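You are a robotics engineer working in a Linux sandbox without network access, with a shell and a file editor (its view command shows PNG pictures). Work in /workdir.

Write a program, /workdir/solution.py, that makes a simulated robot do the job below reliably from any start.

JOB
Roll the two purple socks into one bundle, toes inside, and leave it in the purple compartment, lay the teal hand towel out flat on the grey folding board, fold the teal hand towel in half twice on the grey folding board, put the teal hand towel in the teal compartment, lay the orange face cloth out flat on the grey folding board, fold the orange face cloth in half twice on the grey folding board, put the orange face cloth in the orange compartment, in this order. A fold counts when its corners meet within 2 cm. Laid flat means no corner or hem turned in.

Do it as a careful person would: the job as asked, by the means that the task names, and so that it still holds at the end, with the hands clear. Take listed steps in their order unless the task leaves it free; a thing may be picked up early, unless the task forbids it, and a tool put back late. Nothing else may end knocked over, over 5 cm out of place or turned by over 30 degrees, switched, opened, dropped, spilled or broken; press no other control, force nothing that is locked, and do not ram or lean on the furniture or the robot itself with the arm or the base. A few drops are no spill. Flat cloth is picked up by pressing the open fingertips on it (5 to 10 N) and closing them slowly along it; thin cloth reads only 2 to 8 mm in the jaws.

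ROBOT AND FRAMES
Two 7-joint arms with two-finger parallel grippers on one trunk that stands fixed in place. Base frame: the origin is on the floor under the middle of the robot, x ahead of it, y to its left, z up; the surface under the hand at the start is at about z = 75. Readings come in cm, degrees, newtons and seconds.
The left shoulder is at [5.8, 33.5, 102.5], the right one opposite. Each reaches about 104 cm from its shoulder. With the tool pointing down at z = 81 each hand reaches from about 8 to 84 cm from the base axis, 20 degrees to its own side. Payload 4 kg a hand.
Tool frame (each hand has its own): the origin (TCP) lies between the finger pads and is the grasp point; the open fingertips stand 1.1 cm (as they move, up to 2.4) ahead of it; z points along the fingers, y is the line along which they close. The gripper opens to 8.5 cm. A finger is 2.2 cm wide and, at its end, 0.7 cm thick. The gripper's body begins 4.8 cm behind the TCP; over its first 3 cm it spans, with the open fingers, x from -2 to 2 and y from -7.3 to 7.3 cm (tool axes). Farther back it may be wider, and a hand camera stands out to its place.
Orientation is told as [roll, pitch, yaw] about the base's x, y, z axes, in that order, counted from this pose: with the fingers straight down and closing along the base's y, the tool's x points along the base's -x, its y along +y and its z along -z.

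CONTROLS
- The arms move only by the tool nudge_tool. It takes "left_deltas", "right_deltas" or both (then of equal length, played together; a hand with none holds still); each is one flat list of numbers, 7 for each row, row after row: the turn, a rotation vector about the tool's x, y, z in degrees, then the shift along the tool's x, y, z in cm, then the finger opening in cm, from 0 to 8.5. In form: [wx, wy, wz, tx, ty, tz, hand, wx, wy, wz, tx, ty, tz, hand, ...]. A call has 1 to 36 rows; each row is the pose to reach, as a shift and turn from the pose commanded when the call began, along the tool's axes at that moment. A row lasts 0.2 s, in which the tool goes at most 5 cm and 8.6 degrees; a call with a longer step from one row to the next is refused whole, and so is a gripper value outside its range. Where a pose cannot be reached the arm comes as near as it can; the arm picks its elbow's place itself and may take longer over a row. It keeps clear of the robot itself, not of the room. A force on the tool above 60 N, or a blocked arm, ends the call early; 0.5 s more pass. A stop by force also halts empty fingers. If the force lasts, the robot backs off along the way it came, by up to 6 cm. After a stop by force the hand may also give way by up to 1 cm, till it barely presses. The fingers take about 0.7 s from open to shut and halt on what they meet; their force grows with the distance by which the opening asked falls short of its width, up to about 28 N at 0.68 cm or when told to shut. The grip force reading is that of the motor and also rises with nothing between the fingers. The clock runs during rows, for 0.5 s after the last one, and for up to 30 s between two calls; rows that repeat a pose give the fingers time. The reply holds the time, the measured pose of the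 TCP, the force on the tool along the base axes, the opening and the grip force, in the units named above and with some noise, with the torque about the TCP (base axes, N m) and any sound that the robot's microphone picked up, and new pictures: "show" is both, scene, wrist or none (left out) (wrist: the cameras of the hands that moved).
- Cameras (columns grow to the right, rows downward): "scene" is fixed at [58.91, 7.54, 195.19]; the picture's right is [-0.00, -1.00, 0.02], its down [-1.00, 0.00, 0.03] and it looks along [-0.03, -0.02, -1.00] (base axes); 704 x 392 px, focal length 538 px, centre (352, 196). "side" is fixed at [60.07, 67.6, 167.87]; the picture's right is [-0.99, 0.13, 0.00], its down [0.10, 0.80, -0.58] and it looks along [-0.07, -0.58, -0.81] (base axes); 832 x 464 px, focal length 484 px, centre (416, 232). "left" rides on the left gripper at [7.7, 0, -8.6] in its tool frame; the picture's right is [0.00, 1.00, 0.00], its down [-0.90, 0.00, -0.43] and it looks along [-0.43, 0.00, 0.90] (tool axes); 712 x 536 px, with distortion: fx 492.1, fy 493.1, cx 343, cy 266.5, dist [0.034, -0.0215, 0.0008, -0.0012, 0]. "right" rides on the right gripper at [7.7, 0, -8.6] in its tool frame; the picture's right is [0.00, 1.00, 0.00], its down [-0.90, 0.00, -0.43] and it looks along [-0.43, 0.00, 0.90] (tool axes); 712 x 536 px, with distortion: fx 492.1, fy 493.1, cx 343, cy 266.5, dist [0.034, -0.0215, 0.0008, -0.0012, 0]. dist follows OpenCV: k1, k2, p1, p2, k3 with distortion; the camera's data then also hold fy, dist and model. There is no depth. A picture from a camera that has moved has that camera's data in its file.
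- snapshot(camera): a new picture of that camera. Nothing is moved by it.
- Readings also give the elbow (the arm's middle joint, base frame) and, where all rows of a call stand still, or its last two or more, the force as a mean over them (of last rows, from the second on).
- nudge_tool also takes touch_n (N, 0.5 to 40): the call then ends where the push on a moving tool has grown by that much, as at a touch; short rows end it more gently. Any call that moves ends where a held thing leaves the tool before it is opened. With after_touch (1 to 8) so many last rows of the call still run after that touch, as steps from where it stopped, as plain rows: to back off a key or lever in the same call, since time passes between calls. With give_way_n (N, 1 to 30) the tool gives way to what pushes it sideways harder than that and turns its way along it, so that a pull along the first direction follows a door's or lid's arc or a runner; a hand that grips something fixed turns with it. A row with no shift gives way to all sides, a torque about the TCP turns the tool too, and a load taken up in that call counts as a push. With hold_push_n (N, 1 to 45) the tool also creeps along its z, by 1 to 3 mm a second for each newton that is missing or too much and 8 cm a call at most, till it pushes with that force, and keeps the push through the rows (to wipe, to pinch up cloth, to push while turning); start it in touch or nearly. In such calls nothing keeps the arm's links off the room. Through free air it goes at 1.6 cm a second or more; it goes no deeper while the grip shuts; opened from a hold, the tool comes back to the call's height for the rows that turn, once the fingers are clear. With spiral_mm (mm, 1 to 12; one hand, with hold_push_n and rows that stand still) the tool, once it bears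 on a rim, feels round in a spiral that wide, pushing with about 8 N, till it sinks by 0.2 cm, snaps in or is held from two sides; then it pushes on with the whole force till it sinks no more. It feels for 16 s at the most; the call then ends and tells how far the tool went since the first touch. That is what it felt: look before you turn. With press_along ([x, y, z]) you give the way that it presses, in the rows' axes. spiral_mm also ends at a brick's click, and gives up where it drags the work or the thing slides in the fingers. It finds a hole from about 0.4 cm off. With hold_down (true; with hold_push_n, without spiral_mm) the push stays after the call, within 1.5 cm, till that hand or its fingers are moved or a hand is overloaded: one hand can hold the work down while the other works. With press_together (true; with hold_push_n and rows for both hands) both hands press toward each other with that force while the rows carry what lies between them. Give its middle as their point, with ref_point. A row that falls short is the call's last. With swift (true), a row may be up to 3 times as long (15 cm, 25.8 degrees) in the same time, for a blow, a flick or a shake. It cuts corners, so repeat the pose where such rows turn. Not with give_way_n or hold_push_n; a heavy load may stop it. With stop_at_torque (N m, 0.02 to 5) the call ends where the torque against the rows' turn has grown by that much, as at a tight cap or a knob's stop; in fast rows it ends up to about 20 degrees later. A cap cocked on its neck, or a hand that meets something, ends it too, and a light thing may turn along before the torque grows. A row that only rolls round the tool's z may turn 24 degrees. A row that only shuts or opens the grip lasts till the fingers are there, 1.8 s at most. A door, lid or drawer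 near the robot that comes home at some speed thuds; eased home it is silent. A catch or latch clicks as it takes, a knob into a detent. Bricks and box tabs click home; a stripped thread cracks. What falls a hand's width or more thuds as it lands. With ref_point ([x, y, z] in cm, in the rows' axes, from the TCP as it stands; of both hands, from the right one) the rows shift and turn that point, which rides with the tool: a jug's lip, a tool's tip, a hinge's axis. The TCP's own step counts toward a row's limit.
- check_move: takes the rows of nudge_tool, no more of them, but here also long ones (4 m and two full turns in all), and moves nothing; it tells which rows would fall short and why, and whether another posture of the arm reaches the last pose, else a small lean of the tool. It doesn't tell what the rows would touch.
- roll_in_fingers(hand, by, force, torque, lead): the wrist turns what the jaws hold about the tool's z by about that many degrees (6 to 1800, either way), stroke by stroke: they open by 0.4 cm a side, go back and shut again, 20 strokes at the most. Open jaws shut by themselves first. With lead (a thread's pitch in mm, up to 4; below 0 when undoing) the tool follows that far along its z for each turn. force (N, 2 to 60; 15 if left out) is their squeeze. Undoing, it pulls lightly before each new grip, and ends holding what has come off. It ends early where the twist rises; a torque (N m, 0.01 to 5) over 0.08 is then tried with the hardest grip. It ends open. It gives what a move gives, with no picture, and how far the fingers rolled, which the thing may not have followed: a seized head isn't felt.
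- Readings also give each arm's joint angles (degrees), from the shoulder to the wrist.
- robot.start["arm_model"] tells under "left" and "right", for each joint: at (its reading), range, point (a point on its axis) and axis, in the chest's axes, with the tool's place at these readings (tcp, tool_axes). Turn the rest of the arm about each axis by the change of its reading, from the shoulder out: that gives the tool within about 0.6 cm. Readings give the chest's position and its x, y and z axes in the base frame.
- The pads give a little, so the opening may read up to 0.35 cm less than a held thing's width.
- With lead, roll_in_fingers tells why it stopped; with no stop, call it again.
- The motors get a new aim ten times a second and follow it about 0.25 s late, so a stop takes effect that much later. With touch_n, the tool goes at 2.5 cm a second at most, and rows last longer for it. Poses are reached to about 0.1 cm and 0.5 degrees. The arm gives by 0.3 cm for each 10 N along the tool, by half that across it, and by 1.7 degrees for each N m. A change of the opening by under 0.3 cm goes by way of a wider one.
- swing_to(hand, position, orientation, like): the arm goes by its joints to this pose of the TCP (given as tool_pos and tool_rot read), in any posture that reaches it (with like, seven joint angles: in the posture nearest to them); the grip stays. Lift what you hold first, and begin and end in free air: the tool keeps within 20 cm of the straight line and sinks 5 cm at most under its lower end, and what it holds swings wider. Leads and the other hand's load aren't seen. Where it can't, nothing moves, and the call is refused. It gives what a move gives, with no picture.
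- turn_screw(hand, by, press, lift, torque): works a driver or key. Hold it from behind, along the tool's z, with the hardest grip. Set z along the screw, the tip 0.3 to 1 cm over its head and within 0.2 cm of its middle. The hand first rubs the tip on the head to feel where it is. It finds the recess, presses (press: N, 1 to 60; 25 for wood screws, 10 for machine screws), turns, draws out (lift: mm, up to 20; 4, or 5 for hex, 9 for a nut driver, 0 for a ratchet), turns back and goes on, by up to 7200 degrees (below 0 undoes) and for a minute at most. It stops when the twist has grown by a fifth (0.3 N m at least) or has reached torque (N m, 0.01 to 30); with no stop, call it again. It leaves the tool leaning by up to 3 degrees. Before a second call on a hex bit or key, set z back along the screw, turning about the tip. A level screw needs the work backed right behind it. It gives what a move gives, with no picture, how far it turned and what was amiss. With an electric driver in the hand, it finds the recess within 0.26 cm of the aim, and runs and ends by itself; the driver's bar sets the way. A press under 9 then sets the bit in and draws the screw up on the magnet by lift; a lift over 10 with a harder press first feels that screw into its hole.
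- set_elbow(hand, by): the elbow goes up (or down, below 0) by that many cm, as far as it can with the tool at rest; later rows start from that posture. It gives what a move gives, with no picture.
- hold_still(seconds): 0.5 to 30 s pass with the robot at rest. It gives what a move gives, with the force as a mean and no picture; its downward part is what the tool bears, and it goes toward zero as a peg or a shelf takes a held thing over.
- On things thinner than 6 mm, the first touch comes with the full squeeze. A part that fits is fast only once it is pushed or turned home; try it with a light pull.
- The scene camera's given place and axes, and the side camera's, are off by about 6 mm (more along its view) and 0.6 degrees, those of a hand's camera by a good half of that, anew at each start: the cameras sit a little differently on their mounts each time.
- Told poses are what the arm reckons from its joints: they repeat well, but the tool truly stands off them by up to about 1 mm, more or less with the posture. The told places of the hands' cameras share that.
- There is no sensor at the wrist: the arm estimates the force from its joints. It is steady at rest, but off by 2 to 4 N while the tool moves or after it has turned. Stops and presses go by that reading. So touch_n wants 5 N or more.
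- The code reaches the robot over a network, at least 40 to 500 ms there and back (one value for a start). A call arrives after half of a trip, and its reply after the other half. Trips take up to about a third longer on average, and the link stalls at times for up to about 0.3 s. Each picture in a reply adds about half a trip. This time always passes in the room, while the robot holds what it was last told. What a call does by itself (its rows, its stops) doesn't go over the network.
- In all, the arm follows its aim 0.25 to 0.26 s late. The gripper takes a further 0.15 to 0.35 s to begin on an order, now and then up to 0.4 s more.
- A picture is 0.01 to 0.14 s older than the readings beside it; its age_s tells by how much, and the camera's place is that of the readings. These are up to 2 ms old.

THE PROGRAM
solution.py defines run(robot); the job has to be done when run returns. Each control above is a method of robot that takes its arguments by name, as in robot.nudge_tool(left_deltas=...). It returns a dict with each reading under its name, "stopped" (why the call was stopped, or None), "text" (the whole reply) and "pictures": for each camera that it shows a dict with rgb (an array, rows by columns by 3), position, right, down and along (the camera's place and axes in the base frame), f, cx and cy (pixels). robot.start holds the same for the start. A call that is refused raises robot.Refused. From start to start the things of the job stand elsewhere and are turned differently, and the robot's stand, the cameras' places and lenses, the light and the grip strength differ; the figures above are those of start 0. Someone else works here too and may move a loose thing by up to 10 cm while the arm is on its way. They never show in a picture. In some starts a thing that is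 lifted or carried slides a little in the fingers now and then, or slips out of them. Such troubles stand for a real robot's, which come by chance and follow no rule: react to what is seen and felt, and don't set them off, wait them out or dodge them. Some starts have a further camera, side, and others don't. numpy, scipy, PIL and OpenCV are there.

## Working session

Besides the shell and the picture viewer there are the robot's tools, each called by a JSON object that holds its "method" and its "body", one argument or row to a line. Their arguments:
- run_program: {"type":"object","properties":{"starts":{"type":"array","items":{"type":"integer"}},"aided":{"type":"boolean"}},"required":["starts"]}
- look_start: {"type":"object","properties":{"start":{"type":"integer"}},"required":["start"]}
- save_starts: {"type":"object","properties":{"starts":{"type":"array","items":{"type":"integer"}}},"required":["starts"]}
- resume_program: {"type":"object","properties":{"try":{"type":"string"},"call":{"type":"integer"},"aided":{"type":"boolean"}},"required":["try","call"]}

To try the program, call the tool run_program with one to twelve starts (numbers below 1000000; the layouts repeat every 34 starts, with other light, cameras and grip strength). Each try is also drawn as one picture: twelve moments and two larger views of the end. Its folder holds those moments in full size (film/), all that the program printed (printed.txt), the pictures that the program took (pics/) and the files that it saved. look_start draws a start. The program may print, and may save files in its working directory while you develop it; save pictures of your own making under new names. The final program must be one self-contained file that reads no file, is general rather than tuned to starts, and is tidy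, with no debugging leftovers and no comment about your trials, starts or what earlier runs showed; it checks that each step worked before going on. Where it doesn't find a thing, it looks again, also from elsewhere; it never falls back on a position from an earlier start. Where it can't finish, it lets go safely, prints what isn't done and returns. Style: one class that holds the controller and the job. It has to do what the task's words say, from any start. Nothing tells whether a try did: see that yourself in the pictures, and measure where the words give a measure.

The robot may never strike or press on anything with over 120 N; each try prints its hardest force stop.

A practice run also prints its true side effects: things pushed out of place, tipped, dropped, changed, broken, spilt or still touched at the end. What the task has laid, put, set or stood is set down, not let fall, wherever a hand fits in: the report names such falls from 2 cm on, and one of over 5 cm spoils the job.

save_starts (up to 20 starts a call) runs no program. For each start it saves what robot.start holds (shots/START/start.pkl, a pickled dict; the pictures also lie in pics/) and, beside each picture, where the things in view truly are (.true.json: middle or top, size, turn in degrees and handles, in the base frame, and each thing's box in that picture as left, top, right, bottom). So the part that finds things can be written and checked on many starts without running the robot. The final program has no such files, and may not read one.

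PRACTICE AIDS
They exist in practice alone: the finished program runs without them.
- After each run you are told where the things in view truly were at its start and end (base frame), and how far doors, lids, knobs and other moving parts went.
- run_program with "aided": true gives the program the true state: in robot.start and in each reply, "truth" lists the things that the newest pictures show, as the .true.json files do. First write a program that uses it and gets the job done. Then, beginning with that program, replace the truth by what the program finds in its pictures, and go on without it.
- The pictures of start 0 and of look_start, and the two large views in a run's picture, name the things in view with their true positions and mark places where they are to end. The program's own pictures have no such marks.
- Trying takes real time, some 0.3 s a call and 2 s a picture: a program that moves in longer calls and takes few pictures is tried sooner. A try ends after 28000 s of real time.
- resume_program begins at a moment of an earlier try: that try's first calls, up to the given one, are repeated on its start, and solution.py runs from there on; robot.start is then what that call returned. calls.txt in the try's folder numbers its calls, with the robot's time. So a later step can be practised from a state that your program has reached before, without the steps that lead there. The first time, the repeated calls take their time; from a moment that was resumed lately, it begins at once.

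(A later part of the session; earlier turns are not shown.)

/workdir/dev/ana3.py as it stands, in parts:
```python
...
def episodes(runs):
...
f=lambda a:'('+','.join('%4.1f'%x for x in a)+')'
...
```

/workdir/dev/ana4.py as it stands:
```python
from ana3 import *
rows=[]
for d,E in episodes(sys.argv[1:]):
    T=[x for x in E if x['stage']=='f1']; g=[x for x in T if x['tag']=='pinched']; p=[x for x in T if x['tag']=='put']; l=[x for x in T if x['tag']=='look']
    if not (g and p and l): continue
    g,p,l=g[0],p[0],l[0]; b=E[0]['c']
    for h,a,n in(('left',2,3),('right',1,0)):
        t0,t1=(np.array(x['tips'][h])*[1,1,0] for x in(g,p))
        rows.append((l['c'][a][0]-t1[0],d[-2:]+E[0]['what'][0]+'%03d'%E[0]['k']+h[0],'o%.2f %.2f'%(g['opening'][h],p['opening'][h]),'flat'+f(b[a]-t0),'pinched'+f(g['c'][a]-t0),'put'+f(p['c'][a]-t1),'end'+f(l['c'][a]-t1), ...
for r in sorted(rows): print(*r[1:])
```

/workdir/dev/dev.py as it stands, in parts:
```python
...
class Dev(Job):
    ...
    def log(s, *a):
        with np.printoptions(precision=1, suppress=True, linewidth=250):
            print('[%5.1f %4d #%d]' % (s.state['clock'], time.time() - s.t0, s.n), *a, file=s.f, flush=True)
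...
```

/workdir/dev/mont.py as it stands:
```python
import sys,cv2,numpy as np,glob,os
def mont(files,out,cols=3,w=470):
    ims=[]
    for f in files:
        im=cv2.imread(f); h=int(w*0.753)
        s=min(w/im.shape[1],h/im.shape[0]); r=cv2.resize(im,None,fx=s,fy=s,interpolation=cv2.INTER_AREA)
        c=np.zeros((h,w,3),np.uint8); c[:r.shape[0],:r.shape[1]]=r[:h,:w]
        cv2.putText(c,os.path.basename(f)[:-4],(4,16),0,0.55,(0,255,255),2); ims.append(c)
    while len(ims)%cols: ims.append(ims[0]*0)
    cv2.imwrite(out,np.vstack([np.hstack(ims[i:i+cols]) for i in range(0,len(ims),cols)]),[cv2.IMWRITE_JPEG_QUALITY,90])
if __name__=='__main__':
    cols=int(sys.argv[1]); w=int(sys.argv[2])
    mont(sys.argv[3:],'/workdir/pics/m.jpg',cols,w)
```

View /workdir/pics/m.jpg

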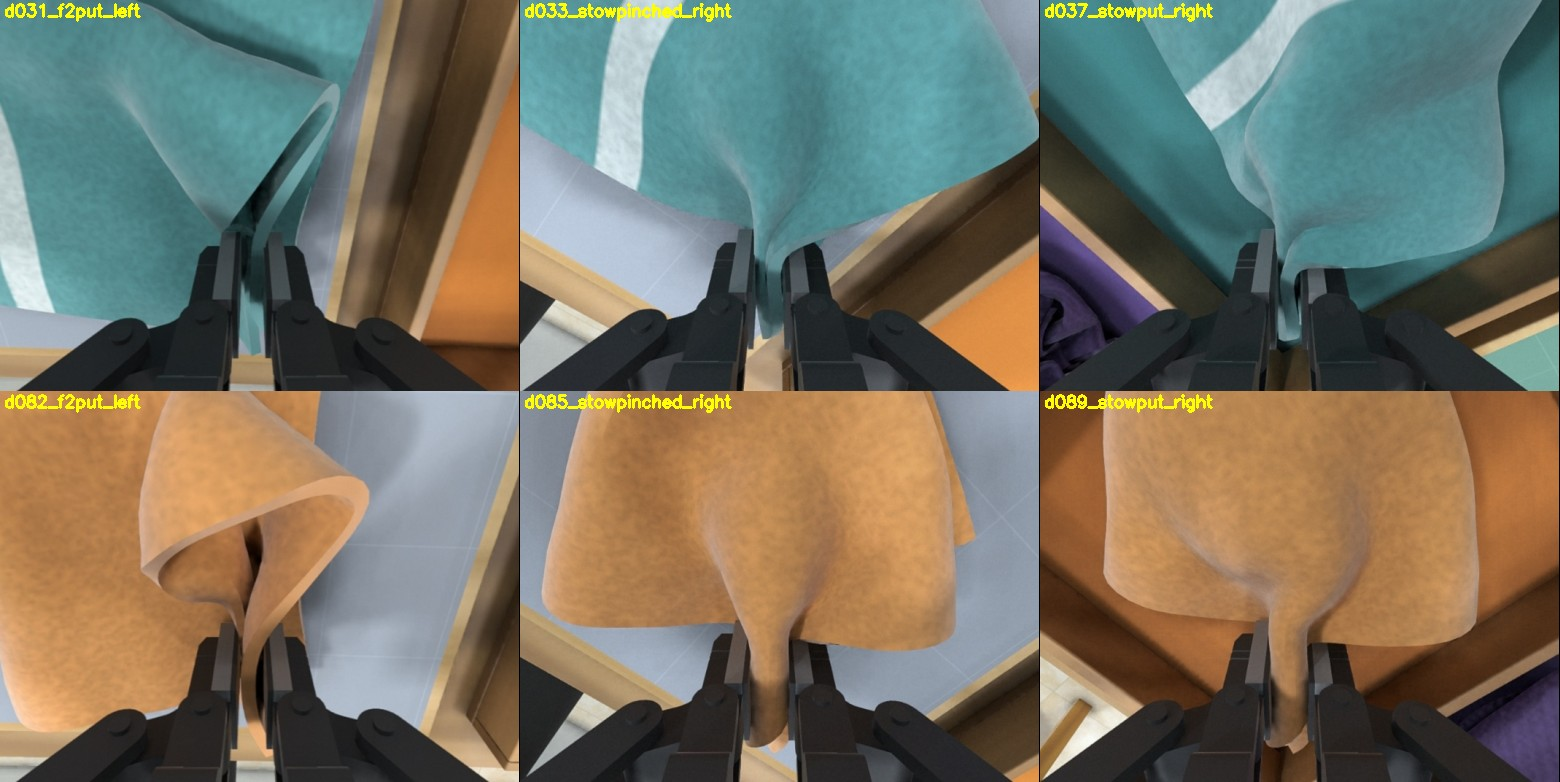

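```bash
cd /workdir/dev; python ana4.py 011 | cut -c1-200; python mont.py 4 390 $(ls ../runs/011_start4[0-3]/d*f1put_right.jpg | head -8) $(ls ../runs/011_start4[0-3]/d*f1pinched_right.jpg | head -4)
```

```text
41o048l o0.56 0.41 flat( 2.1, 2.5, 0.5) pinched(-0.1, 0.8, 1.4) put(-0.2, 0.8, 1.9) end(-6.0, 0.9,-0.9) tip-base( 2.3,-1.8) base moved( 0.5, 0.3)
40t011l o0.44 0.35 flat( 2.4, 1.9, 0.4) pinched( 0.2, 1.2, 1.7) put( 0.0, 1.2, 2.3) end(-5.8, 0.9, 0.3) tip-base( 1.7,-2.5) base moved( 0.0, 0.0)
42t013l o0.36 0.36 flat( 2.2, 2.1, 0.5) pinched(-0.0, 1.3, 1.5) put(-0.1, 1.2, 2.3) end(-5.3, 0.9, 0.7) tip-base( 1.4,-2.2) base moved(-0.1, 0.0)
41o048r o0.83 0.59 flat( 2.2,-1.7, 0.3) pinched( 0.4,-1.8, 0.1) put( 0.7,-1.3, 0.7) end(-4.8,-1.6, 0.5) tip-base( 1.4, 1.5) base moved( 0.5,-0.5)
42t013r o0.41 0.41 flat( 2.3,-1.8, 0.3) pinched( 0.1,-1.2, 0.2) put( 0.2,-1.2, 0.7) end(-4.7,-1.9, 0.9) tip-base( 1.8, 0.5) base moved( 0.9,-0.5)
47o042l o0.68 0.27 flat( 2.3, 2.1, 0.7) pinched(-0.1, 0.5, 1.3) put(-0.0, 0.4, 1.9) end(-4.0, 2.1, 0.3) tip-base( 1.5,-2.1) base moved(-0.1, 0.2)
53t015r o0.41 0.41 flat( 2.4,-2.6, 0.3) pinched(-0.0,-2.4, 0.1) put( 0.0,-2.4, 0.6) end(-3.7,-1.6, 1.4) tip-base( 1.4, 1.1) base moved(-0.2, 0.1)
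45o040l o0.36 0.36 flat( 2.1, 2.2, 0.3) pinched(-0.1, 1.4, 0.8) put(-0.1, 1.3, 1.5) end(-3.7, 1.0, 0.3) tip-base( 1.5,-2.6) base moved( 0.9, 0.6)
47t014l o0.42 0.42 flat( 2.4, 2.1, 0.3) pinched(-0.0, 1.8, 0.2) put( 0.1, 1.7, 0.7) end(-3.5, 1.4, 1.6) tip-base( 1.7,-2.6) base moved(-0.7, 0.0)
43t029r o0.43 0.43 flat( 2.4,-2.3, 0.3) pinched( 0.0,-1.9, 0.2) put(-0.0,-1.8, 0.8) end(-3.4,-1.7, 1.6) tip-base( 1.3, 0.8) base moved(-0.5, 0.1)
53o052r o0.48 0.43 flat( 2.4,-2.7, 0.3) pinched( 0.3,-2.5, 0.6) put( 0.3,-2.4, 1.5) end(-3.3,-1.9, 2.0) tip-base( 1.5, 0.9) base moved(-0.4, 0.0)
46o074l o0.66 0.31 flat( 2.1, 2.0, 0.3) pinched( 0.2, 1.7, 0.2) put( 0.0, 1.8, 0.8) end(-3.2, 1.3, 1.8) tip-base( 2.2,-1.9) base moved(-0.1, 0.1)
52t037r o0.68 0.68 flat( 2.4,-2.2, 0.3) pinched( 0.1,-1.7, 0.2) put( 0.1,-1.7, 0.8) end(-3.1,-0.7, 1.8) tip-base( 0.7, 1.0) base moved(-0.5,-0.2)
52o059r o0.49 0.49 flat( 2.9,-1.9, 0.3) pinched( 0.3,-1.9, 0.3) put( 0.3,-1.9, 0.8) end(-3.1,-1.6, 1.9) tip-base( 1.2, 0.9) base moved(-0.1, 0.0)
48o066r o0.36 0.36 flat( 2.5,-2.2, 0.3) pinched( 0.0,-1.1, 1.5) put(-0.1,-1.1, 1.9) end(-3.0,-1.4, 2.0) tip-base( 1.2, 1.0) base moved(-0.8, 0.1)
45o040r o0.31 0.31 flat( 2.2,-2.4, 0.3) pinched( 0.3,-2.2, 0.1) put( 0.2,-2.2, 0.6) end(-2.9,-2.1, 2.4) tip-base( 1.6, 0.7) base moved(-0.9,-0.1)
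48o066l o0.43 0.49 flat( 2.4, 1.9, 0.3) pinched( 0.2, 1.4, 0.2) put( 0.3, 1.4, 0.8) end(-2.9, 1.5, 0.9) tip-base( 1.2,-2.6) base moved( 1.3, 0.4)
41o068l o0.56 0.56 flat( 2.6, 2.0, 0.3) pinched(-0.1, 1.6, 1.0) put(-0.2, 1.5, 1.4) end(-2.9, 1.5, 1.3) tip-base( 1.8,-2.2) base moved(-0.1, 0.0)
44t012r o0.44 0.44 flat( 2.4,-2.0, 0.7) pinched( 0.1,-1.9, 1.1) put( 0.0,-1.9, 1.7) end(-2.8,-1.9, 1.6) tip-base( 0.9, 0.4) base moved(-0.9,-0.2)
47t014r o0.30 0.27 flat( 2.2,-1.8, 0.3) pinched( 0.1,-1.2, 0.1) put( 0.1,-1.3, 0.6) end(-2.7,-1.3, 1.4) tip-base( 1.4, 0.3) base moved( 1.0,-0.7)
53o052l o0.80 0.80 flat( 1.8, 2.2, 0.3) pinched( 0.1, 1.5, 1.3) put( 0.1, 1.5, 1.7) end(-2.7, 1.9, 0.8) tip-base( 1.0,-3.4) base moved(-0.1, 0.1)
43t015r o0.41 0.41 flat( 2.1,-2.7, 0.5) pinched( 0.1,-1.0, 1.7) put(-0.0,-1.0, 2.2) end(-2.7,-1.9, 1.7) tip-base( 1.1, 0.5) base moved(-1.1,-0.2)
44o037l o0.80 0.48 flat( 1.8, 2.2, 0.3) pinched(-0.4, 0.9, 0.9) put(-0.2, 0.8, 1.0) end(-2.6, 1.3, 1.3) tip-base( 1.4,-2.0) base moved(-0.1, 0.0)
40t011r o0.40 0.40 flat( 2.4,-1.7, 0.3) pinched( 0.0,-1.1, 0.1) put( 0.1,-1.1, 0.7) end(-2.4,-0.1, 2.0) tip-base( 1.1, 0.2) base moved( 0.2,-0.4)
48t013l o0.49 0.49 flat( 2.2, 2.2, 0.3) pinched(-0.1, 1.0, 1.4) put(-0.1, 1.0, 2.2) end(-2.4, 1.0, 1.3) tip-base( 1.4,-1.5) base moved(-0.1, 0.1)
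52o059l o0.49 0.24 flat( 2.1, 2.2, 0.3) pinched(-0.1, 1.0, 0.8) put(-0.0, 1.1, 1.6) end(-2.4, 1.9, 1.1) tip-base( 1.1,-2.7) base moved(-0.4,-0.1)
42t031l o0.77 0.24 flat( 2.0, 2.1, 0.8) pinched(-0.1, 1.5, 1.6) put(-0.0, 1.5, 2.3) end(-2.1, 1.3, 1.4) tip-base( 0.8,-2.6) base moved(-0.6, 0.1)
47o042r o0.34 0.23 flat( 2.0,-1.8, 0.3) pinched(-0.1,-0.6, 0.7) put(-0.0,-0.6, 1.3) end(-2.1,-1.2, 1.2) tip-base( 1.6, 1.1) base moved(-0.1,-0.1)
43o055l o0.43 0.49 flat( 2.2, 1.9, 0.3) pinched( 0.1, 1.5, 0.1) put( 0.2, 1.5, 0.5) end(-2.1, 1.4, 2.3) tip-base( 1.4,-2.1) base moved( 1.1, 0.6)
53t015l o0.32 0.28 flat( 1.9, 1.7, 0.9) pinched( 0.1, 1.7, 1.4) put( 0.1, 1.7, 1.9) end(-2.0, 1.4, 1.1) tip-base( 0.9,-2.2) base moved(-0.1, 0.0)
40o060r o0.35 0.35 flat( 2.7,-1.3, 0.3) pinched( 0.2,-1.5, 0.4) put( 0.1,-1.5, 1.2) end(-2.0,-1.3, 1.9) tip-base( 1.4, 0.6) base moved( 0.3,-0.1)
42o071l o0.43 0.43 flat( 2.1, 2.4, 0.5) pinched(-0.0, 1.6, 0.2) put(-0.0, 1.6, 0.6) end(-2.0, 1.2, 2.5) tip-base( 1.2,-2.7) base moved(-0.2, 0.2)
40o060l o0.35 0.29 flat( 2.0, 2.3, 0.6) pinched(-0.1, 1.1, 0.7) put(-0.2, 1.1, 1.3) end(-1.9, 1.9, 1.1) tip-base( 1.2,-2.3) base moved(-0.4, 0.1)
42o086l o0.53 0.24 flat( 2.4, 2.3, 0.5) pinched(-0.1, 1.3, 1.1) put(-0.1, 1.3, 1.9) end(-1.9, 1.7, 1.2) tip-base( 1.4,-2.0) base moved(-0.4, 0.5)
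43t015l o0.49 0.43 flat( 2.4, 1.7, 0.3) pinched( 0.1, 0.8, 1.8) put( 0.0, 0.7, 2.4) end(-1.9, 1.3, 1.3) tip-base( 1.3,-2.8) base moved(-0.2,-0.1)
42o071r o0.65 0.65 flat( 2.6,-1.5, 0.5) pinched( 0.1,-1.2, 1.3) put( 0.1,-1.3, 1.7) end(-1.9,-1.1, 1.2) tip-base( 1.3, 0.2) base moved(-0.8,-0.5)
43t029l o0.51 0.27 flat( 2.3, 1.7, 0.3) pinched( 0.1, 1.4, 1.4) put( 0.1, 1.4, 1.9) end(-1.8, 1.3, 1.3) tip-base( 1.2,-2.5) base moved(-0.6,-0.1)
46t021r o0.51 0.31 flat( 1.9,-1.9, 0.3) pinched(-0.3,-1.5, 1.1) put(-0.2,-1.5, 1.6) end(-1.8,-1.2, 1.3) tip-base( 1.7, 0.3) base moved(-0.3,-0.3)
44t012l o0.32 0.32 flat( 2.3, 1.8, 0.4) pinched(-0.0, 1.1, 1.5) put( 0.0, 1.1, 2.1) end(-1.8, 1.7, 1.4) tip-base( 1.6,-2.4) base moved(-0.5,-0.1)
44o037r o0.48 0.48 flat( 2.7,-1.5, 0.7) pinched( 0.2,-1.9, 0.5) put( 0.2,-1.9, 0.8) end(-1.8,-1.9, 2.0) tip-base( 1.3, 1.3) base moved( 0.1,-0.1)
46o074r o0.59 0.23 flat( 1.9,-1.9, 0.6) pinched(-0.2,-0.9, 0.6) put( 0.0,-0.8, 1.5) end(-1.8,-1.9, 2.0) tip-base( 1.7, 1.2) base moved(-0.4,-0.0)
40t031l o0.24 0.24 flat( 2.1, 2.2, 0.6) pinched(-0.1, 1.5, 1.4) put(-0.1, 1.5, 1.9) end(-1.7, 1.5, 1.4) tip-base( 1.2,-2.1) base moved(-0.7, 0.3)
48t013r o0.40 0.40 flat( 2.2,-1.9, 0.7) pinched( 0.1,-1.6, 2.1) put( 0.1,-1.6, 2.7) end(-1.7,-1.3, 2.0) tip-base( 1.0, 1.4) base moved( 0.0, 0.0)
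48t037r o0.43 0.43 flat( 2.4,-2.0, 0.3) pinched( 0.0,-1.5, 0.1) put( 0.1,-1.5, 0.6) end(-1.7,-1.4, 2.3) tip-base( 1.1, 1.4) base moved( 0.2,-0.3)
45t014r o0.43 0.48 flat( 1.8,-2.3, 0.5) pinched(-0.2,-0.9, 1.2) put(-0.1,-1.1, 1.8) end(-1.7,-1.4, 1.6) tip-base( 1.1, 1.0) base moved(-0.6,-0.5)
45o055l o0.31 0.31 flat( 2.1, 2.3, 0.5) pinched(-0.1, 1.4, 0.3) put(-0.1, 1.4, 1.2) end(-1.7, 1.3, 2.9) tip-base( 2.2,-1.9) base moved(-0.4,-0.1)
41t025l o0.24 0.24 flat( 2.5, 1.9, 0.3) pinched( 0.1, 0.9, 1.6) put( 0.0, 0.9, 2.2) end(-1.6, 1.0, 2.3) tip-base( 1.9,-2.9) base moved(-1.2,-0.5)
48t037l o0.29 0.29 flat( 2.3, 1.8, 0.8) pinched( 0.1, 1.5, 1.6) put( 0.1, 1.5, 2.2) end(-1.5, 1.5, 1.5) tip-base( 0.8,-2.0) base moved(-0.6,-0.0)
43o055r o0.76 0.41 flat( 2.2,-2.3, 0.3) pinched(-0.3,-1.3, 1.1) put(-0.2,-1.0, 1.3) end(-1.4,-2.2, 1.3) tip-base( 1.2, 1.3) base moved(-0.1, 0.0)
45t014l o0.36 0.31 flat( 2.2, 1.8, 0.3) pinched( 0.5, 1.4, 0.1) put( 0.5, 1.3, 0.6) end(-1.4, 1.5, 2.1) tip-base( 1.3,-2.4) base moved(-0.3,-0.0)
41o068r o0.48 0.44 flat( 1.9,-2.2, 0.5) pinched( 0.0,-1.4, 0.1) put( 0.1,-1.4, 0.4) end(-1.3,-1.7, 2.2) tip-base( 1.2, 1.2) base moved(-0.9, 0.3)
42o086r o0.29 0.29 flat( 2.3,-2.0, 0.3) pinched( 0.0,-1.3, 0.1) put( 0.1,-1.3, 0.5) end(-1.2,-1.6, 2.2) tip-base( 1.5, 0.5) base moved( 0.3,-0.6)
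41t025r o0.53 0.27 flat( 1.9,-2.2, 0.4) pinched( 0.2,-1.4, 0.1) put(-0.1,-1.5, 0.7) end(-1.1,-2.1, 1.1) tip-base( 1.3, 0.5) base moved( 0.0, 0.0)
52t037l o0.35 0.27 flat( 2.4, 1.7, 0.3) pinched( 0.1, 1.1, 1.4) put( 0.1, 1.2, 1.9) end(-0.9, 1.9, 1.8) tip-base( 1.2,-2.1) base moved(-0.2, 0.2)
46t021l o0.20 0.16 flat( 1.9, 1.9, 1.1) pinched(-0.1, 1.4, 0.8) put(-0.1, 1.4, 1.2) end(-0.8, 1.9, 1.6) tip-base( 1.9,-2.6) base moved(-0.3,-0.2)
40t031r o0.33 0.29 flat( 3.0,-1.3, 0.3) pinched( 0.1,-0.3, 0.3) put( 0.1,-0.3, 0.6) end(-0.7,-0.7, 2.5) tip-base( 1.7, 0.6) base moved(-0.2, 0.1)
42t031r o0.41 0.43 flat( 2.1,-1.8, 0.7) pinched( 0.1,-1.3, 1.8) put( 0.0,-1.2, 2.0) end(-0.6,-1.3, 1.6) tip-base( 1.3, 0.4) base moved(-0.3, 0.0)
45o055r o0.12 0.07 flat( 2.4,-2.0, 0.3) pinched( 0.0,-0.8, 0.3) put(14.7,11.0, 0.7) end(13.8,11.1, 0.8) tip-base( 1.8, 1.5) base moved(-0.1, 0.0)
```

View /workdir/pics/m.jpg

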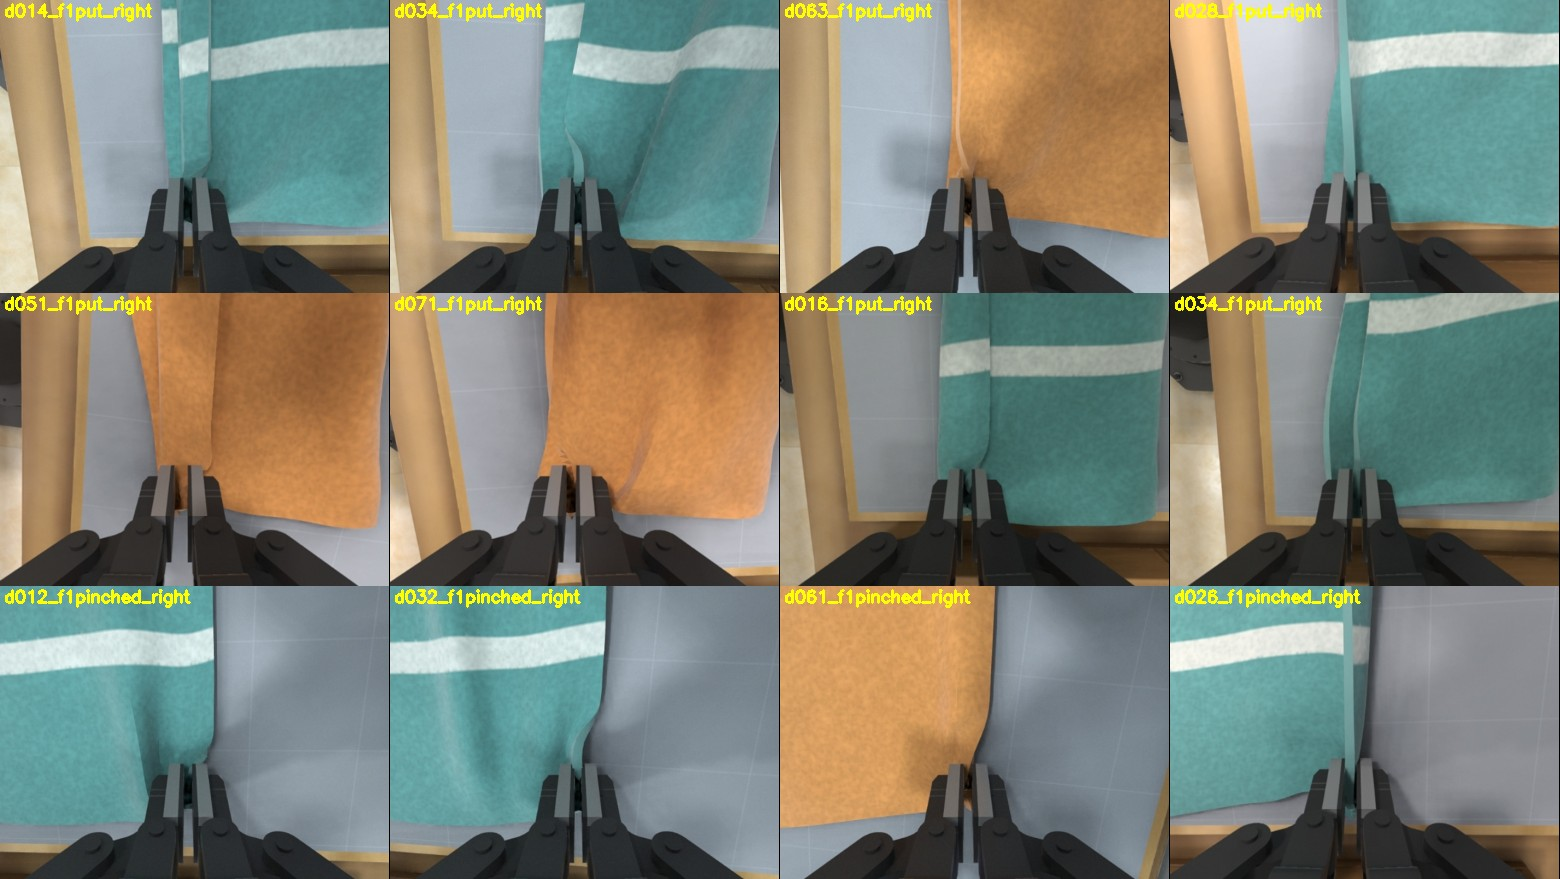

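```bash
cd /workdir/runs; python - <<'E'
import re,glob,collections,numpy as np
for d in ['011_start46','011_start44']:
    L=[l for l in open(d+'/log.txt') if re.match(r'\[.*\]  \. ',l)]
    prev=(0,0); acc=collections.defaultdict(list)
    for l in L:
        m=re.match(r'\[ *([\d.]+) +(\d+) #(\d+)\]  \. (\w+) (\S*)',l); t,r=float(m[1]),int(m[2])
        acc[(m[4],re.sub(r'\d','',m[5]),'sock' if int(m[3])<66 else 'cloth')].append((t-prev[0],r-prev[1])); prev=(t,r)
    for k,v in acc.items():
        v=np.array(v); print(d,k,len(v),'robot %.0f real %.0f'%tuple(v.sum(0)),np.round(v[:,0],1)[:22] if 'hold' in k[1] else '')
E
sed -n 264,341p 011_start46/log.txt | cut -c1-210 | head -60
```

```text
011_start46 ('swing', 'hand,position,orientation,like', 'sock') 3 robot 22 real 22 
011_start46 ('nudge', 'swift', 'sock') 8 robot 19 real 25 
011_start46 ('nudge', '', 'sock') 25 robot 59 real 1035 
011_start46 ('nudge', 'touch_n', 'sock') 1 robot 3 real 4 
011_start46 ('nudge', 'hold_push_n', 'sock') 1 robot 2 real 2 [1.5]
011_start46 ('nudge', 'swift,show', 'sock') 17 robot 41 real 145 
011_start46 ('nudge', 'show', 'sock') 1 robot 1 real 3 
011_start46 ('snaps', 'camera', 'sock') 1 robot 0 real 1 
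011_start46 ('nudge', 'hold_push_n,show', 'sock') 8 robot 55 real 1106 [ 8.6  3.8  5.2  3.8  4.8  4.8 18.8  5.7]
011_start46 ('nudge', 'swift,show', 'cloth') 81 robot 194 real 364 
011_start46 ('nudge', '', 'cloth') 150 robot 369 real 1514 
011_start46 ('nudge', 'hold_push_n,show', 'cloth') 35 robot 176 real 883 [ 8.4  3.7 10.  10.   9.8  3.2  8.6 10.6  3.6  8.4  3.2  3.2  3.2  3.2
  5.9  8.8 10.4  3.3  3.2  3.2  3.7  3.3]
011_start46 ('nudge', 'swift', 'cloth') 10 robot 22 real 36 
011_start46 ('nudge', 'touch_n', 'cloth') 19 robot 49 real 218 
011_start46 ('nudge', 'show', 'cloth') 10 robot 34 real 168 
011_start46 ('nudge', 'hold_push_n', 'cloth') 5 robot 14 real 53 [3.  2.8 2.6 2.6 3.2]
011_start46 ('swing', 'hand,position,orientation,like', 'cloth') 2 robot 9 real 7 
011_start44 ('swing', 'hand,position,orientation,like', 'sock') 4 robot 29 real 32 
011_start44 ('nudge', 'swift', 'sock') 8 robot 19 real 26 
011_start44 ('nudge', '', 'sock') 24 robot 59 real 1005 
011_start44 ('nudge', 'touch_n', 'sock') 1 robot 3 real 4 
011_start44 ('nudge', 'hold_push_n', 'sock') 1 robot 2 real 3 [1.5]
011_start44 ('nudge', 'swift,show', 'sock') 16 robot 42 real 127 
011_start44 ('nudge', 'show', 'sock') 2 robot 2 real 8 
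011_start44 ('snaps', 'camera', 'sock') 1 robot 0 real 1 
011_start44 ('nudge', 'hold_push_n,show', 'sock') 8 robot 73 real 1223 [10.7  9.5  4.8  9.5  5.6  9.4 18.7  5.1]
011_start44 ('nudge', '', 'cloth') 60 robot 158 real 680 
011_start44 ('nudge', 'swift,show', 'cloth') 39 robot 95 real 174 
011_start44 ('nudge', 'hold_push_n,show', 'cloth') 14 robot 71 real 363 [ 8.5  3.2  3.8  3.2  3.3  4.9  9.1  4.8 10.5  3.2  3.3  3.2  3.3  6.3]
011_start44 ('nudge', 'swift', 'cloth') 9 robot 21 real 36 
011_start44 ('nudge', 'touch_n', 'cloth') 6 robot 13 real 60 
011_start44 ('nudge', 'show', 'cloth') 8 robot 33 real 160 
011_start44 ('nudge', 'hold_push_n', 'cloth') 4 robot 11 real 45 [2.5 2.7 2.6 2.9]
[536.7 3767 #175] FLAT teal P {'lead': 1.0, 'second': {'depth': 3.0, 'cant': 8, 'short': 1.0, 'aside': 3.5}, 'push': 3, 'spot': 3, 'stow': {'depth': 2.4, 'width': 8.5, 'push': 5, 'open': 5.5}, 'accept': 4}
[539.4 3771 #176]  . nudge swift,show 7 l [ 9.8 17.4  9.8] F [0 0 0] o3.63 j 0,71,-22,19,8,85,85 7 r [  8.7 -19.8   9.5] F [1 0 1] o3.63 j 4,71,-19,21,4,84,74
[541.3 3774 #177]  . nudge  4 l [ 9.9 17.5  3.1] F [-1 -1  2] o3.63 j 0,74,-22,26,8,75,86 4 r [  8.8 -19.8   3. ] F [0 1 1] o3.63 j 3,73,-18,27,4,75,75
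[544.5 3787 #178]  . nudge hold_push_n,show 13 l [ 8.5 17.2  3. ] F [ 5 -2  8] o0.20 j -1,70,-22,37,8,68,85 13 r [  7.4 -19.5   3.1] F [ 4 -2  8] o0.51 j 2,69,-19,37,4,68,74
[544.5 3787 #178] NOTE pinched
[544.5 3787 #178] TRUE pinched d23 [[-13.9, 19.8, 0.4], [8.6, 18.1, 0.8], [7.3, -20.4, 1.1], [-14.1, -18.8, 1.8]] open 0.95 top 1.8
[548.2 3810 #179]  . nudge show 15 l [-12.   17.6   3.3] F [ 2 -2  5] o0.16 j -8,47,-24,90,8,43,79 15 r [-12.6 -18.9   3.5] F [4 0 8] o0.31 j 0,46,-20,91,4,40,66
[548.2 3810 #179] NOTE put
[548.2 3810 #179] TRUE put d25 [[-14.0, 19.8, 0.4], [-12.1, 18.6, 1.2], [-12.8, -19.8, 1.6], [-14.4, -19.0, 1.2]] open 0.49 top 2.6
[550.6 3820 #180]  . nudge  7 l [-13.9  17.6   9.1] F [-1 -1  0] o3.67 j -9,41,-25,91,6,50,78 7 r [-14.7 -18.8   9. ] F [ 2  2 -2] o3.59 j 0,40,-22,92,3,47,65
[552.7 3824 #181]  . nudge swift,show 5 l [-11.6  21.5  24.9] F [ 0 -1  0] o8.50 j -25,35,-34,75,-6,73,88 5 r [-12.5 -20.5  24.9] F [ 1  0 -1] o8.50 j -16,33,-33,78,-7,67,80
[552.7 3824 #181] TRUE look d26 [[-14.2, 19.6, 0.5], [-12.8, 19.1, 1.6], [-14.4, -19.6, 1.3], [-14.6, -19.0, 0.9]] open 0.5 top 2.2
[552.7 3824 #181] NOTE first [-14.1  19.6 -12.5  19.3 -14.5 -18.8 -14.3 -19.8] 1.6391337629619782
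[552.7 3824 #181] F1ERR [ 1.4 -0.5] [ 0.2 -0.6] true [-14.2  19.6 -12.8  19.1 -14.6 -18.9 -14.4 -19.6]
[552.7 3824 #181] TRUE stroke d26 [[-14.2, 19.6, 0.5], [-12.8, 19.1, 1.6], [-14.4, -19.6, 1.3], [-14.6, -19.0, 0.9]] open 0.5 top 2.2
[552.7 3824 #181] STROKE {'left': [-1.6, -0.7]}
[555.1 3827 #182]  . nudge swift 5 l [-9.5 16.1  7.3] F [0 0 0] o0.00 j 3,45,-18,80,16,55,64 5 r [-12.  -36.3  27. ] F [ 1  0 -1] o8.50 j -32,34,-32,72,-7,79,95
[556.3 3829 #183]  . nudge  3 l [-9.6 16.1  3.4] F [-1  0  1] o0.00 j 3,49,-18,82,17,51,63
[559.3 3842 #184]  . nudge hold_push_n 12 l [-11.5  15.3   3.2] F [2 2 3] o0.00 j 4,47,-17,86,17,48,61
[560.5 3846 #185]  . nudge  3 l [-11.5  15.3   9. ] F [ 0  1 -1] o0.00 j 3,42,-19,83,15,56,63
[562.2 3851 #186]  . nudge swift,show 5 l [-11.6  21.4  25. ] F [0 2 0] o8.50 j -25,35,-34,75,-6,72,88 5 r [-12.4 -20.6  24.9] F [0 1 0] o8.50 j -16,33,-33,78,-7,67,80
[562.2 3851 #186] TRUE look d27 [[-16.2, 18.3, 0.4], [-14.7, 18.0, 1.7], [-14.4, -19.6, 1.3], [-14.6, -19.0, 0.9]] open 0.49 top 2.4
[562.2 3851 #186] NOTE first [-15.7  18.7 -14.4  18.3 -14.5 -18.8 -14.2 -19.7] 1.399496937691155
[562.2 3851 #186] F1ERR [ 1.5 -0.4] [ 0.2 -0.6] true [-16.2  18.3 -14.7  17.9 -14.6 -18.9 -14.4 -19.6]
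[562.2 3851 #186] TRUE stroke d27 [[-16.2, 18.3, 0.4], [-14.7, 18.0, 1.7], [-14.4, -19.6, 1.3], [-14.6, -19.0, 0.9]] open 0.49 top 2.4
[562.2 3851 #186] STROKE {'left': [-1.4, -0.6]}
[564.6 3854 #187]  . nudge swift 5 l [-11.4  15.    7.3] F [-1  0  0] o0.00 j 4,44,-19,84,16,54,62 5 r [-12.1 -36.3  26.8] F [1 1 0] o8.50 j -32,34,-32,72,-7,79,95
[565.8 3856 #188]  . nudge  3 l [-11.5  15.1   3.3] F [ 0 -1  1] o0.00 j 4,47,-18,86,17,49,61
[568.6 3864 #189]  . nudge hold_push_n 11 l [-13.1  14.4   3.1] F [1 1 3] o0.00 j 5,46,-17,89,18,47,59
[569.8 3867 #190]  . nudge  3 l [-13.1  14.4   9. ] F [ 0 -1  0] o0.00 j 4,41,-19,86,16,54,61
[571.5 3870 #191]  . nudge swift,show 5 l [-11.7  21.5  25. ] F [ 0 -1  2] o8.50 j -26,35,-35,75,-6,72,88 5 r [-12.5 -20.6  24.9] F [1 0 0] o8.50 j -16,33,-33,78,-8,67,80
[571.5 3870 #191] TRUE look d28 [[-16.8, 17.8, 0.4], [-15.7, 17.4, 1.6], [-14.4, -19.6, 1.3], [-14.6, -19.0, 0.9]] open 0.49 top 2.5
[571.5 3871 #191] NOTE first [-16.3  18.  -15.5  17.7 -14.5 -18.8 -14.2 -19.8] 0.958949430195776
[571.5 3871 #191] F1ERR [ 1.1 -0.4] [ 0.2 -0.5] true [-16.8  17.8 -15.7  17.4 -14.6 -19.1 -14.4 -19.6]
[571.5 3871 #191] TRUE stroke d28 [[-16.8, 17.8, 0.4], [-15.7, 17.4, 1.6], [-14.4, -19.6, 1.3], [-14.6, -19.0, 0.9]] open 0.49 top 2.5
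[571.5 3871 #191] STROKE {'left': [-0.9, -0.7]}
[574.0 3873 #192]  . nudge swift 5 l [-12.5  14.5   7.3] F [-1  0  0] o0.00 j 5,43,-19,86,16,53,60 5 r [-12.1 -36.2  27. ] F [ 1  1 -1] o8.50 j -32,34,-32,71,-7,79,95
[575.2 3876 #193]  . nudge  3 l [-12.6  14.5   3.3] F [0 0 1] o0.00 j 5,46,-18,88,18,47,60
[577.8 3885 #194]  . nudge hold_push_n 10 l [-13.6  13.7   3.2] F [3 1 3] o0.00 j 6,46,-18,90,18,46,58
[579.0 3889 #195]  . nudge  3 l [-13.7  13.7   9. ] F [ 1 -1  0] o0.00 j 5,41,-20,87,16,54,60
[580.8 3892 #196]  . nudge swift,show 5 l [-11.7  21.5  25. ] F [ 1 -1  2] o8.50 j -26,35,-35,75,-6,72,88 5 r [-12.4 -20.6  24.9] F [ 1  1 -1] o8.50 j -16,33,-33,78,-7,67,80
[580.8 3892 #196] TRUE look d29 [[-16.9, 17.6, 0.3], [-16.5, 16.6, 1.6], [-14.4, -19.6, 1.3], [-14.7, -19.0, 0.9]] open 0.49 top 2.5
[580.8 3892 #196] NOTE first [-16.3  17.9 -16.4  16.9 -14.4 -18.8 -14.2 -19.8] 1.03629287842218
[580.8 3892 #196] F1ERR [ 0.4 -1. ] [ 0.3 -0.5] true [-16.9  17.6 -16.5  16.6 -14.7 -19.1 -14.4 -19.6]
[583.2 3894 #197]  . nudge swift 5 r [-12.  -36.3  26.9] F [1 1 0] o8.50 j -32,34,-32,72,-7,79,95
[585.7 3897 #198]  . nudge swift,show 9 l [-12.9  17.3   9.7] F [ 1 -2  0] o3.94 j 35,43,45,91,-42,62,21
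[586.8 3898 #199]  . nudge  2 l [-12.9  17.3  15. ] F [0 0 0] o3.94 j 36,39,46,87,-38,68,17
[591.0 3901 #200]  . swing hand,position,orientation,like 0 l [-12.9  17.4  15. ] F [ 0 -1 -1] o3.94 j -8,36,-28,86,10,58,-22
[592.2 3904 #201]  . nudge show 3 l [-12.9  17.4   9.7] F [ 1 -1 -1] o3.94 j -7,40,-26,89,11,51,-23
[593.9 3907 #202]  . nudge  4 l [-12.9  17.4   3. ] F [ 2 -2  0] o3.94 j -5,46,-23,93,13,42,-23
[597.1 3917 #203]  . nudge hold_push_n,show 13 l [-12.6  15.5   3.1] F [0 2 8] o0.82 j -3,46,-23,91,13,42,-25
[597.1 3917 #203] NOTE pinched
[597.1 3917 #203] TRUE pinched d30 [[-16.4, 15.6, 2.3], [-15.4, 14.6, 3.1], [-14.4, -19.6, 1.3], [-14.6, -19.0, 0.9]] open 0.47 top 3.1
[602.4 3934 #204]  . nudge show 23 l [-11.2 -17.8   4.2] F [0 0 6] o0.74 j 38,69,-14,33,13,78,-49
[602.4 3934 #204] NOTE put
[602.4 3934 #204] TRUE put d31 [[-14.7, -18.0, 3.3], [-13.8, -19.0, 3.4], [-14.5, -19.6, 0.9], [-14.8, -19.2, 0.3]] open 0.26 top 4.7
[604.5 3940 #205]  . nudge  7 l [-11.2 -19.5   9.8] F [ 1 -2 -1] o3.59 j 41,70,-13,19,12,90,-48
[609.4 3945 #206]  . nudge swift,show 11 l [-11.9  36.3  26.8] F [ 1 -1  1] o8.50 j -50,52,-72,64,23,88,80 11 r [-12.4 -19.3  24.9] F [ 1  1 -1] o8.50 j -14,33,-33,78,-7,66,79
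[609.4 3946 #206] TRUE at d32 [[-14.7, -19.4, 2.4], [-14.3, -20.2, 1.3], [-14.6, -19.6, 0.9], [-14.8, -19.0, 0.4]] open 0.26 top 4.2
[609.4 3946 #206] NOTE second [-14.4 -18.8 -14.2 -19.8 -14.4 -20.4 -14.9 -19.7] 1.5381695254298902 [0.2 0.8 0. ]
```

```bash
cd /workdir/dev; cat > ana5.py <<'E'
from ana3 import *
rows=[]
for d,E in episodes(sys.argv[1:]):
    for a,b in zip(E,E[1:]):
        if a['tag']=='stroke' and a['stage']=='f1':
            for h,(spot,sh) in a['strokes'].items():
                t,l=(2,3) if h=='left' else (1,0); sh=np.array(sh)[:2]; n=np.linalg.norm(sh); e=sh/n
                rows.append((sh[0]<0,a['P']['push'],n,a['what'][0],h[0],f(sh),'top %.1f base %.1f'%((b['c'][t]-a['c'][t])[:2]@e,(b['c'][l]-a['c'][l])[:2]@e),'z %.1f>%.1f'%(a['c'][t][2],b['c'][t][2]),'spot',f(np.array(spot)[:2]-a['c'][t][:2])))
for r in sorted(rows):
    if r[0]: print(r[1],'%.1f'%r[2],*r[3:])
E
python ana5.py 011
```

```text
2 0.7 t r (-0.5, 0.5) top 1.2 base -0.1 z 1.6>1.4 spot ( 2.8, 2.8)
2 0.8 t l (-0.7,-0.2) top 0.9 base 0.0 z 0.3>0.3 spot ( 2.7,-2.9)
2 0.9 t r (-0.7,-0.6) top 0.2 base 0.2 z 1.6>1.6 spot ( 3.1, 2.9)
2 0.9 t r (-0.8,-0.4) top -0.0 base 0.0 z 1.2>1.2 spot ( 3.5, 2.2)
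2 1.0 t r (-0.8,-0.5) top 0.1 base 0.0 z 1.2>1.2 spot ( 3.4, 2.2)
2 1.0 t r (-1.0,-0.2) top 0.6 base 0.2 z 1.4>1.2 spot ( 3.5, 2.3)
2 1.2 o r (-0.6, 1.0) top 1.3 base 0.6 z 2.2>2.3 spot ( 3.4, 2.5)
2 1.2 t r (-1.2,-0.1) top 0.7 base 0.3 z 1.6>1.6 spot ( 3.1, 2.9)
2 1.4 o r (-0.7,-1.2) top 1.0 base 0.1 z 2.0>1.8 spot ( 3.0, 3.8)
2 1.8 t r (-1.0,-1.4) top 1.6 base -0.1 z 2.0>1.4 spot ( 3.6, 2.0)
3 0.7 t l (-0.7,-0.3) top 0.8 base 0.5 z 2.8>3.1 spot ( 3.0,-3.1)
3 0.7 o r (-0.6,-0.4) top 0.7 base 0.1 z 1.3>1.4 spot ( 3.3, 3.3)
3 0.7 t r (-0.6,-0.4) top 0.6 base 0.1 z 1.1>1.4 spot ( 3.1, 3.1)
3 0.8 o l (-0.8,-0.1) top 0.9 base 0.8 z 3.1>3.2 spot ( 3.5,-2.2)
3 0.9 t l (-0.9, 0.0) top 1.2 base 0.0 z 1.2>1.3 spot ( 2.9,-3.2)
3 0.9 o r (-0.7, 0.5) top 1.1 base 0.5 z 2.2>2.4 spot ( 3.4, 2.6)
3 0.9 o l (-0.9, 0.1) top 0.7 base 0.8 z 3.2>3.2 spot ( 3.6,-2.1)
3 0.9 o r (-0.9,-0.3) top 0.9 base 0.1 z 1.2>1.4 spot ( 3.6, 3.0)
3 1.0 o r (-0.8,-0.5) top 0.3 base 0.0 z 2.2>2.2 spot ( 3.6, 3.7)
3 1.0 o l (-1.0, 0.4) top 0.7 base 0.7 z 3.2>3.2 spot ( 3.6,-2.2)
3 1.1 t l (-0.9,-0.7) top 1.1 base 0.2 z 1.6>1.6 spot ( 3.2,-2.9)
3 1.1 o l (-1.1,-0.3) top 1.1 base 0.9 z 2.9>3.1 spot ( 3.7,-2.3)
3 1.4 t l (-1.4, 0.1) top 1.4 base 0.9 z 2.3>2.8 spot ( 3.2,-3.2)
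3 1.5 t r (-0.5,-1.4) top 0.6 base 0.1 z 1.7>1.1 spot ( 2.9, 3.5)
3 1.5 t l (-1.4,-0.6) top 1.1 base 0.8 z 1.7>1.6 spot ( 3.3,-2.9)
3 1.7 t r (-1.2,-1.2) top 1.0 base 0.4 z 1.6>1.7 spot ( 4.2, 3.3)
3 1.7 t r (-1.4,-1.0) top 0.9 base 0.0 z 2.3>1.9 spot ( 3.6, 1.8)
3 1.8 t r (-0.0,-1.8) top 0.7 base 0.1 z 1.4>0.8 spot ( 2.9, 3.9)
3 1.8 t r (-1.5,-0.9) top 0.3 base 0.0 z 2.4>2.3 spot ( 3.6, 1.9)
3 1.8 t l (-1.6,-0.7) top 2.2 base 2.3 z 1.6>1.7 spot ( 3.3,-3.0)
3 1.8 t r (-1.7,-0.7) top 1.1 base 0.2 z 2.5>2.4 spot ( 3.7, 2.0)
3 2.1 t r (-2.0,-0.1) top 1.7 base 0.5 z 2.5>2.5 spot ( 3.7, 2.2)
```

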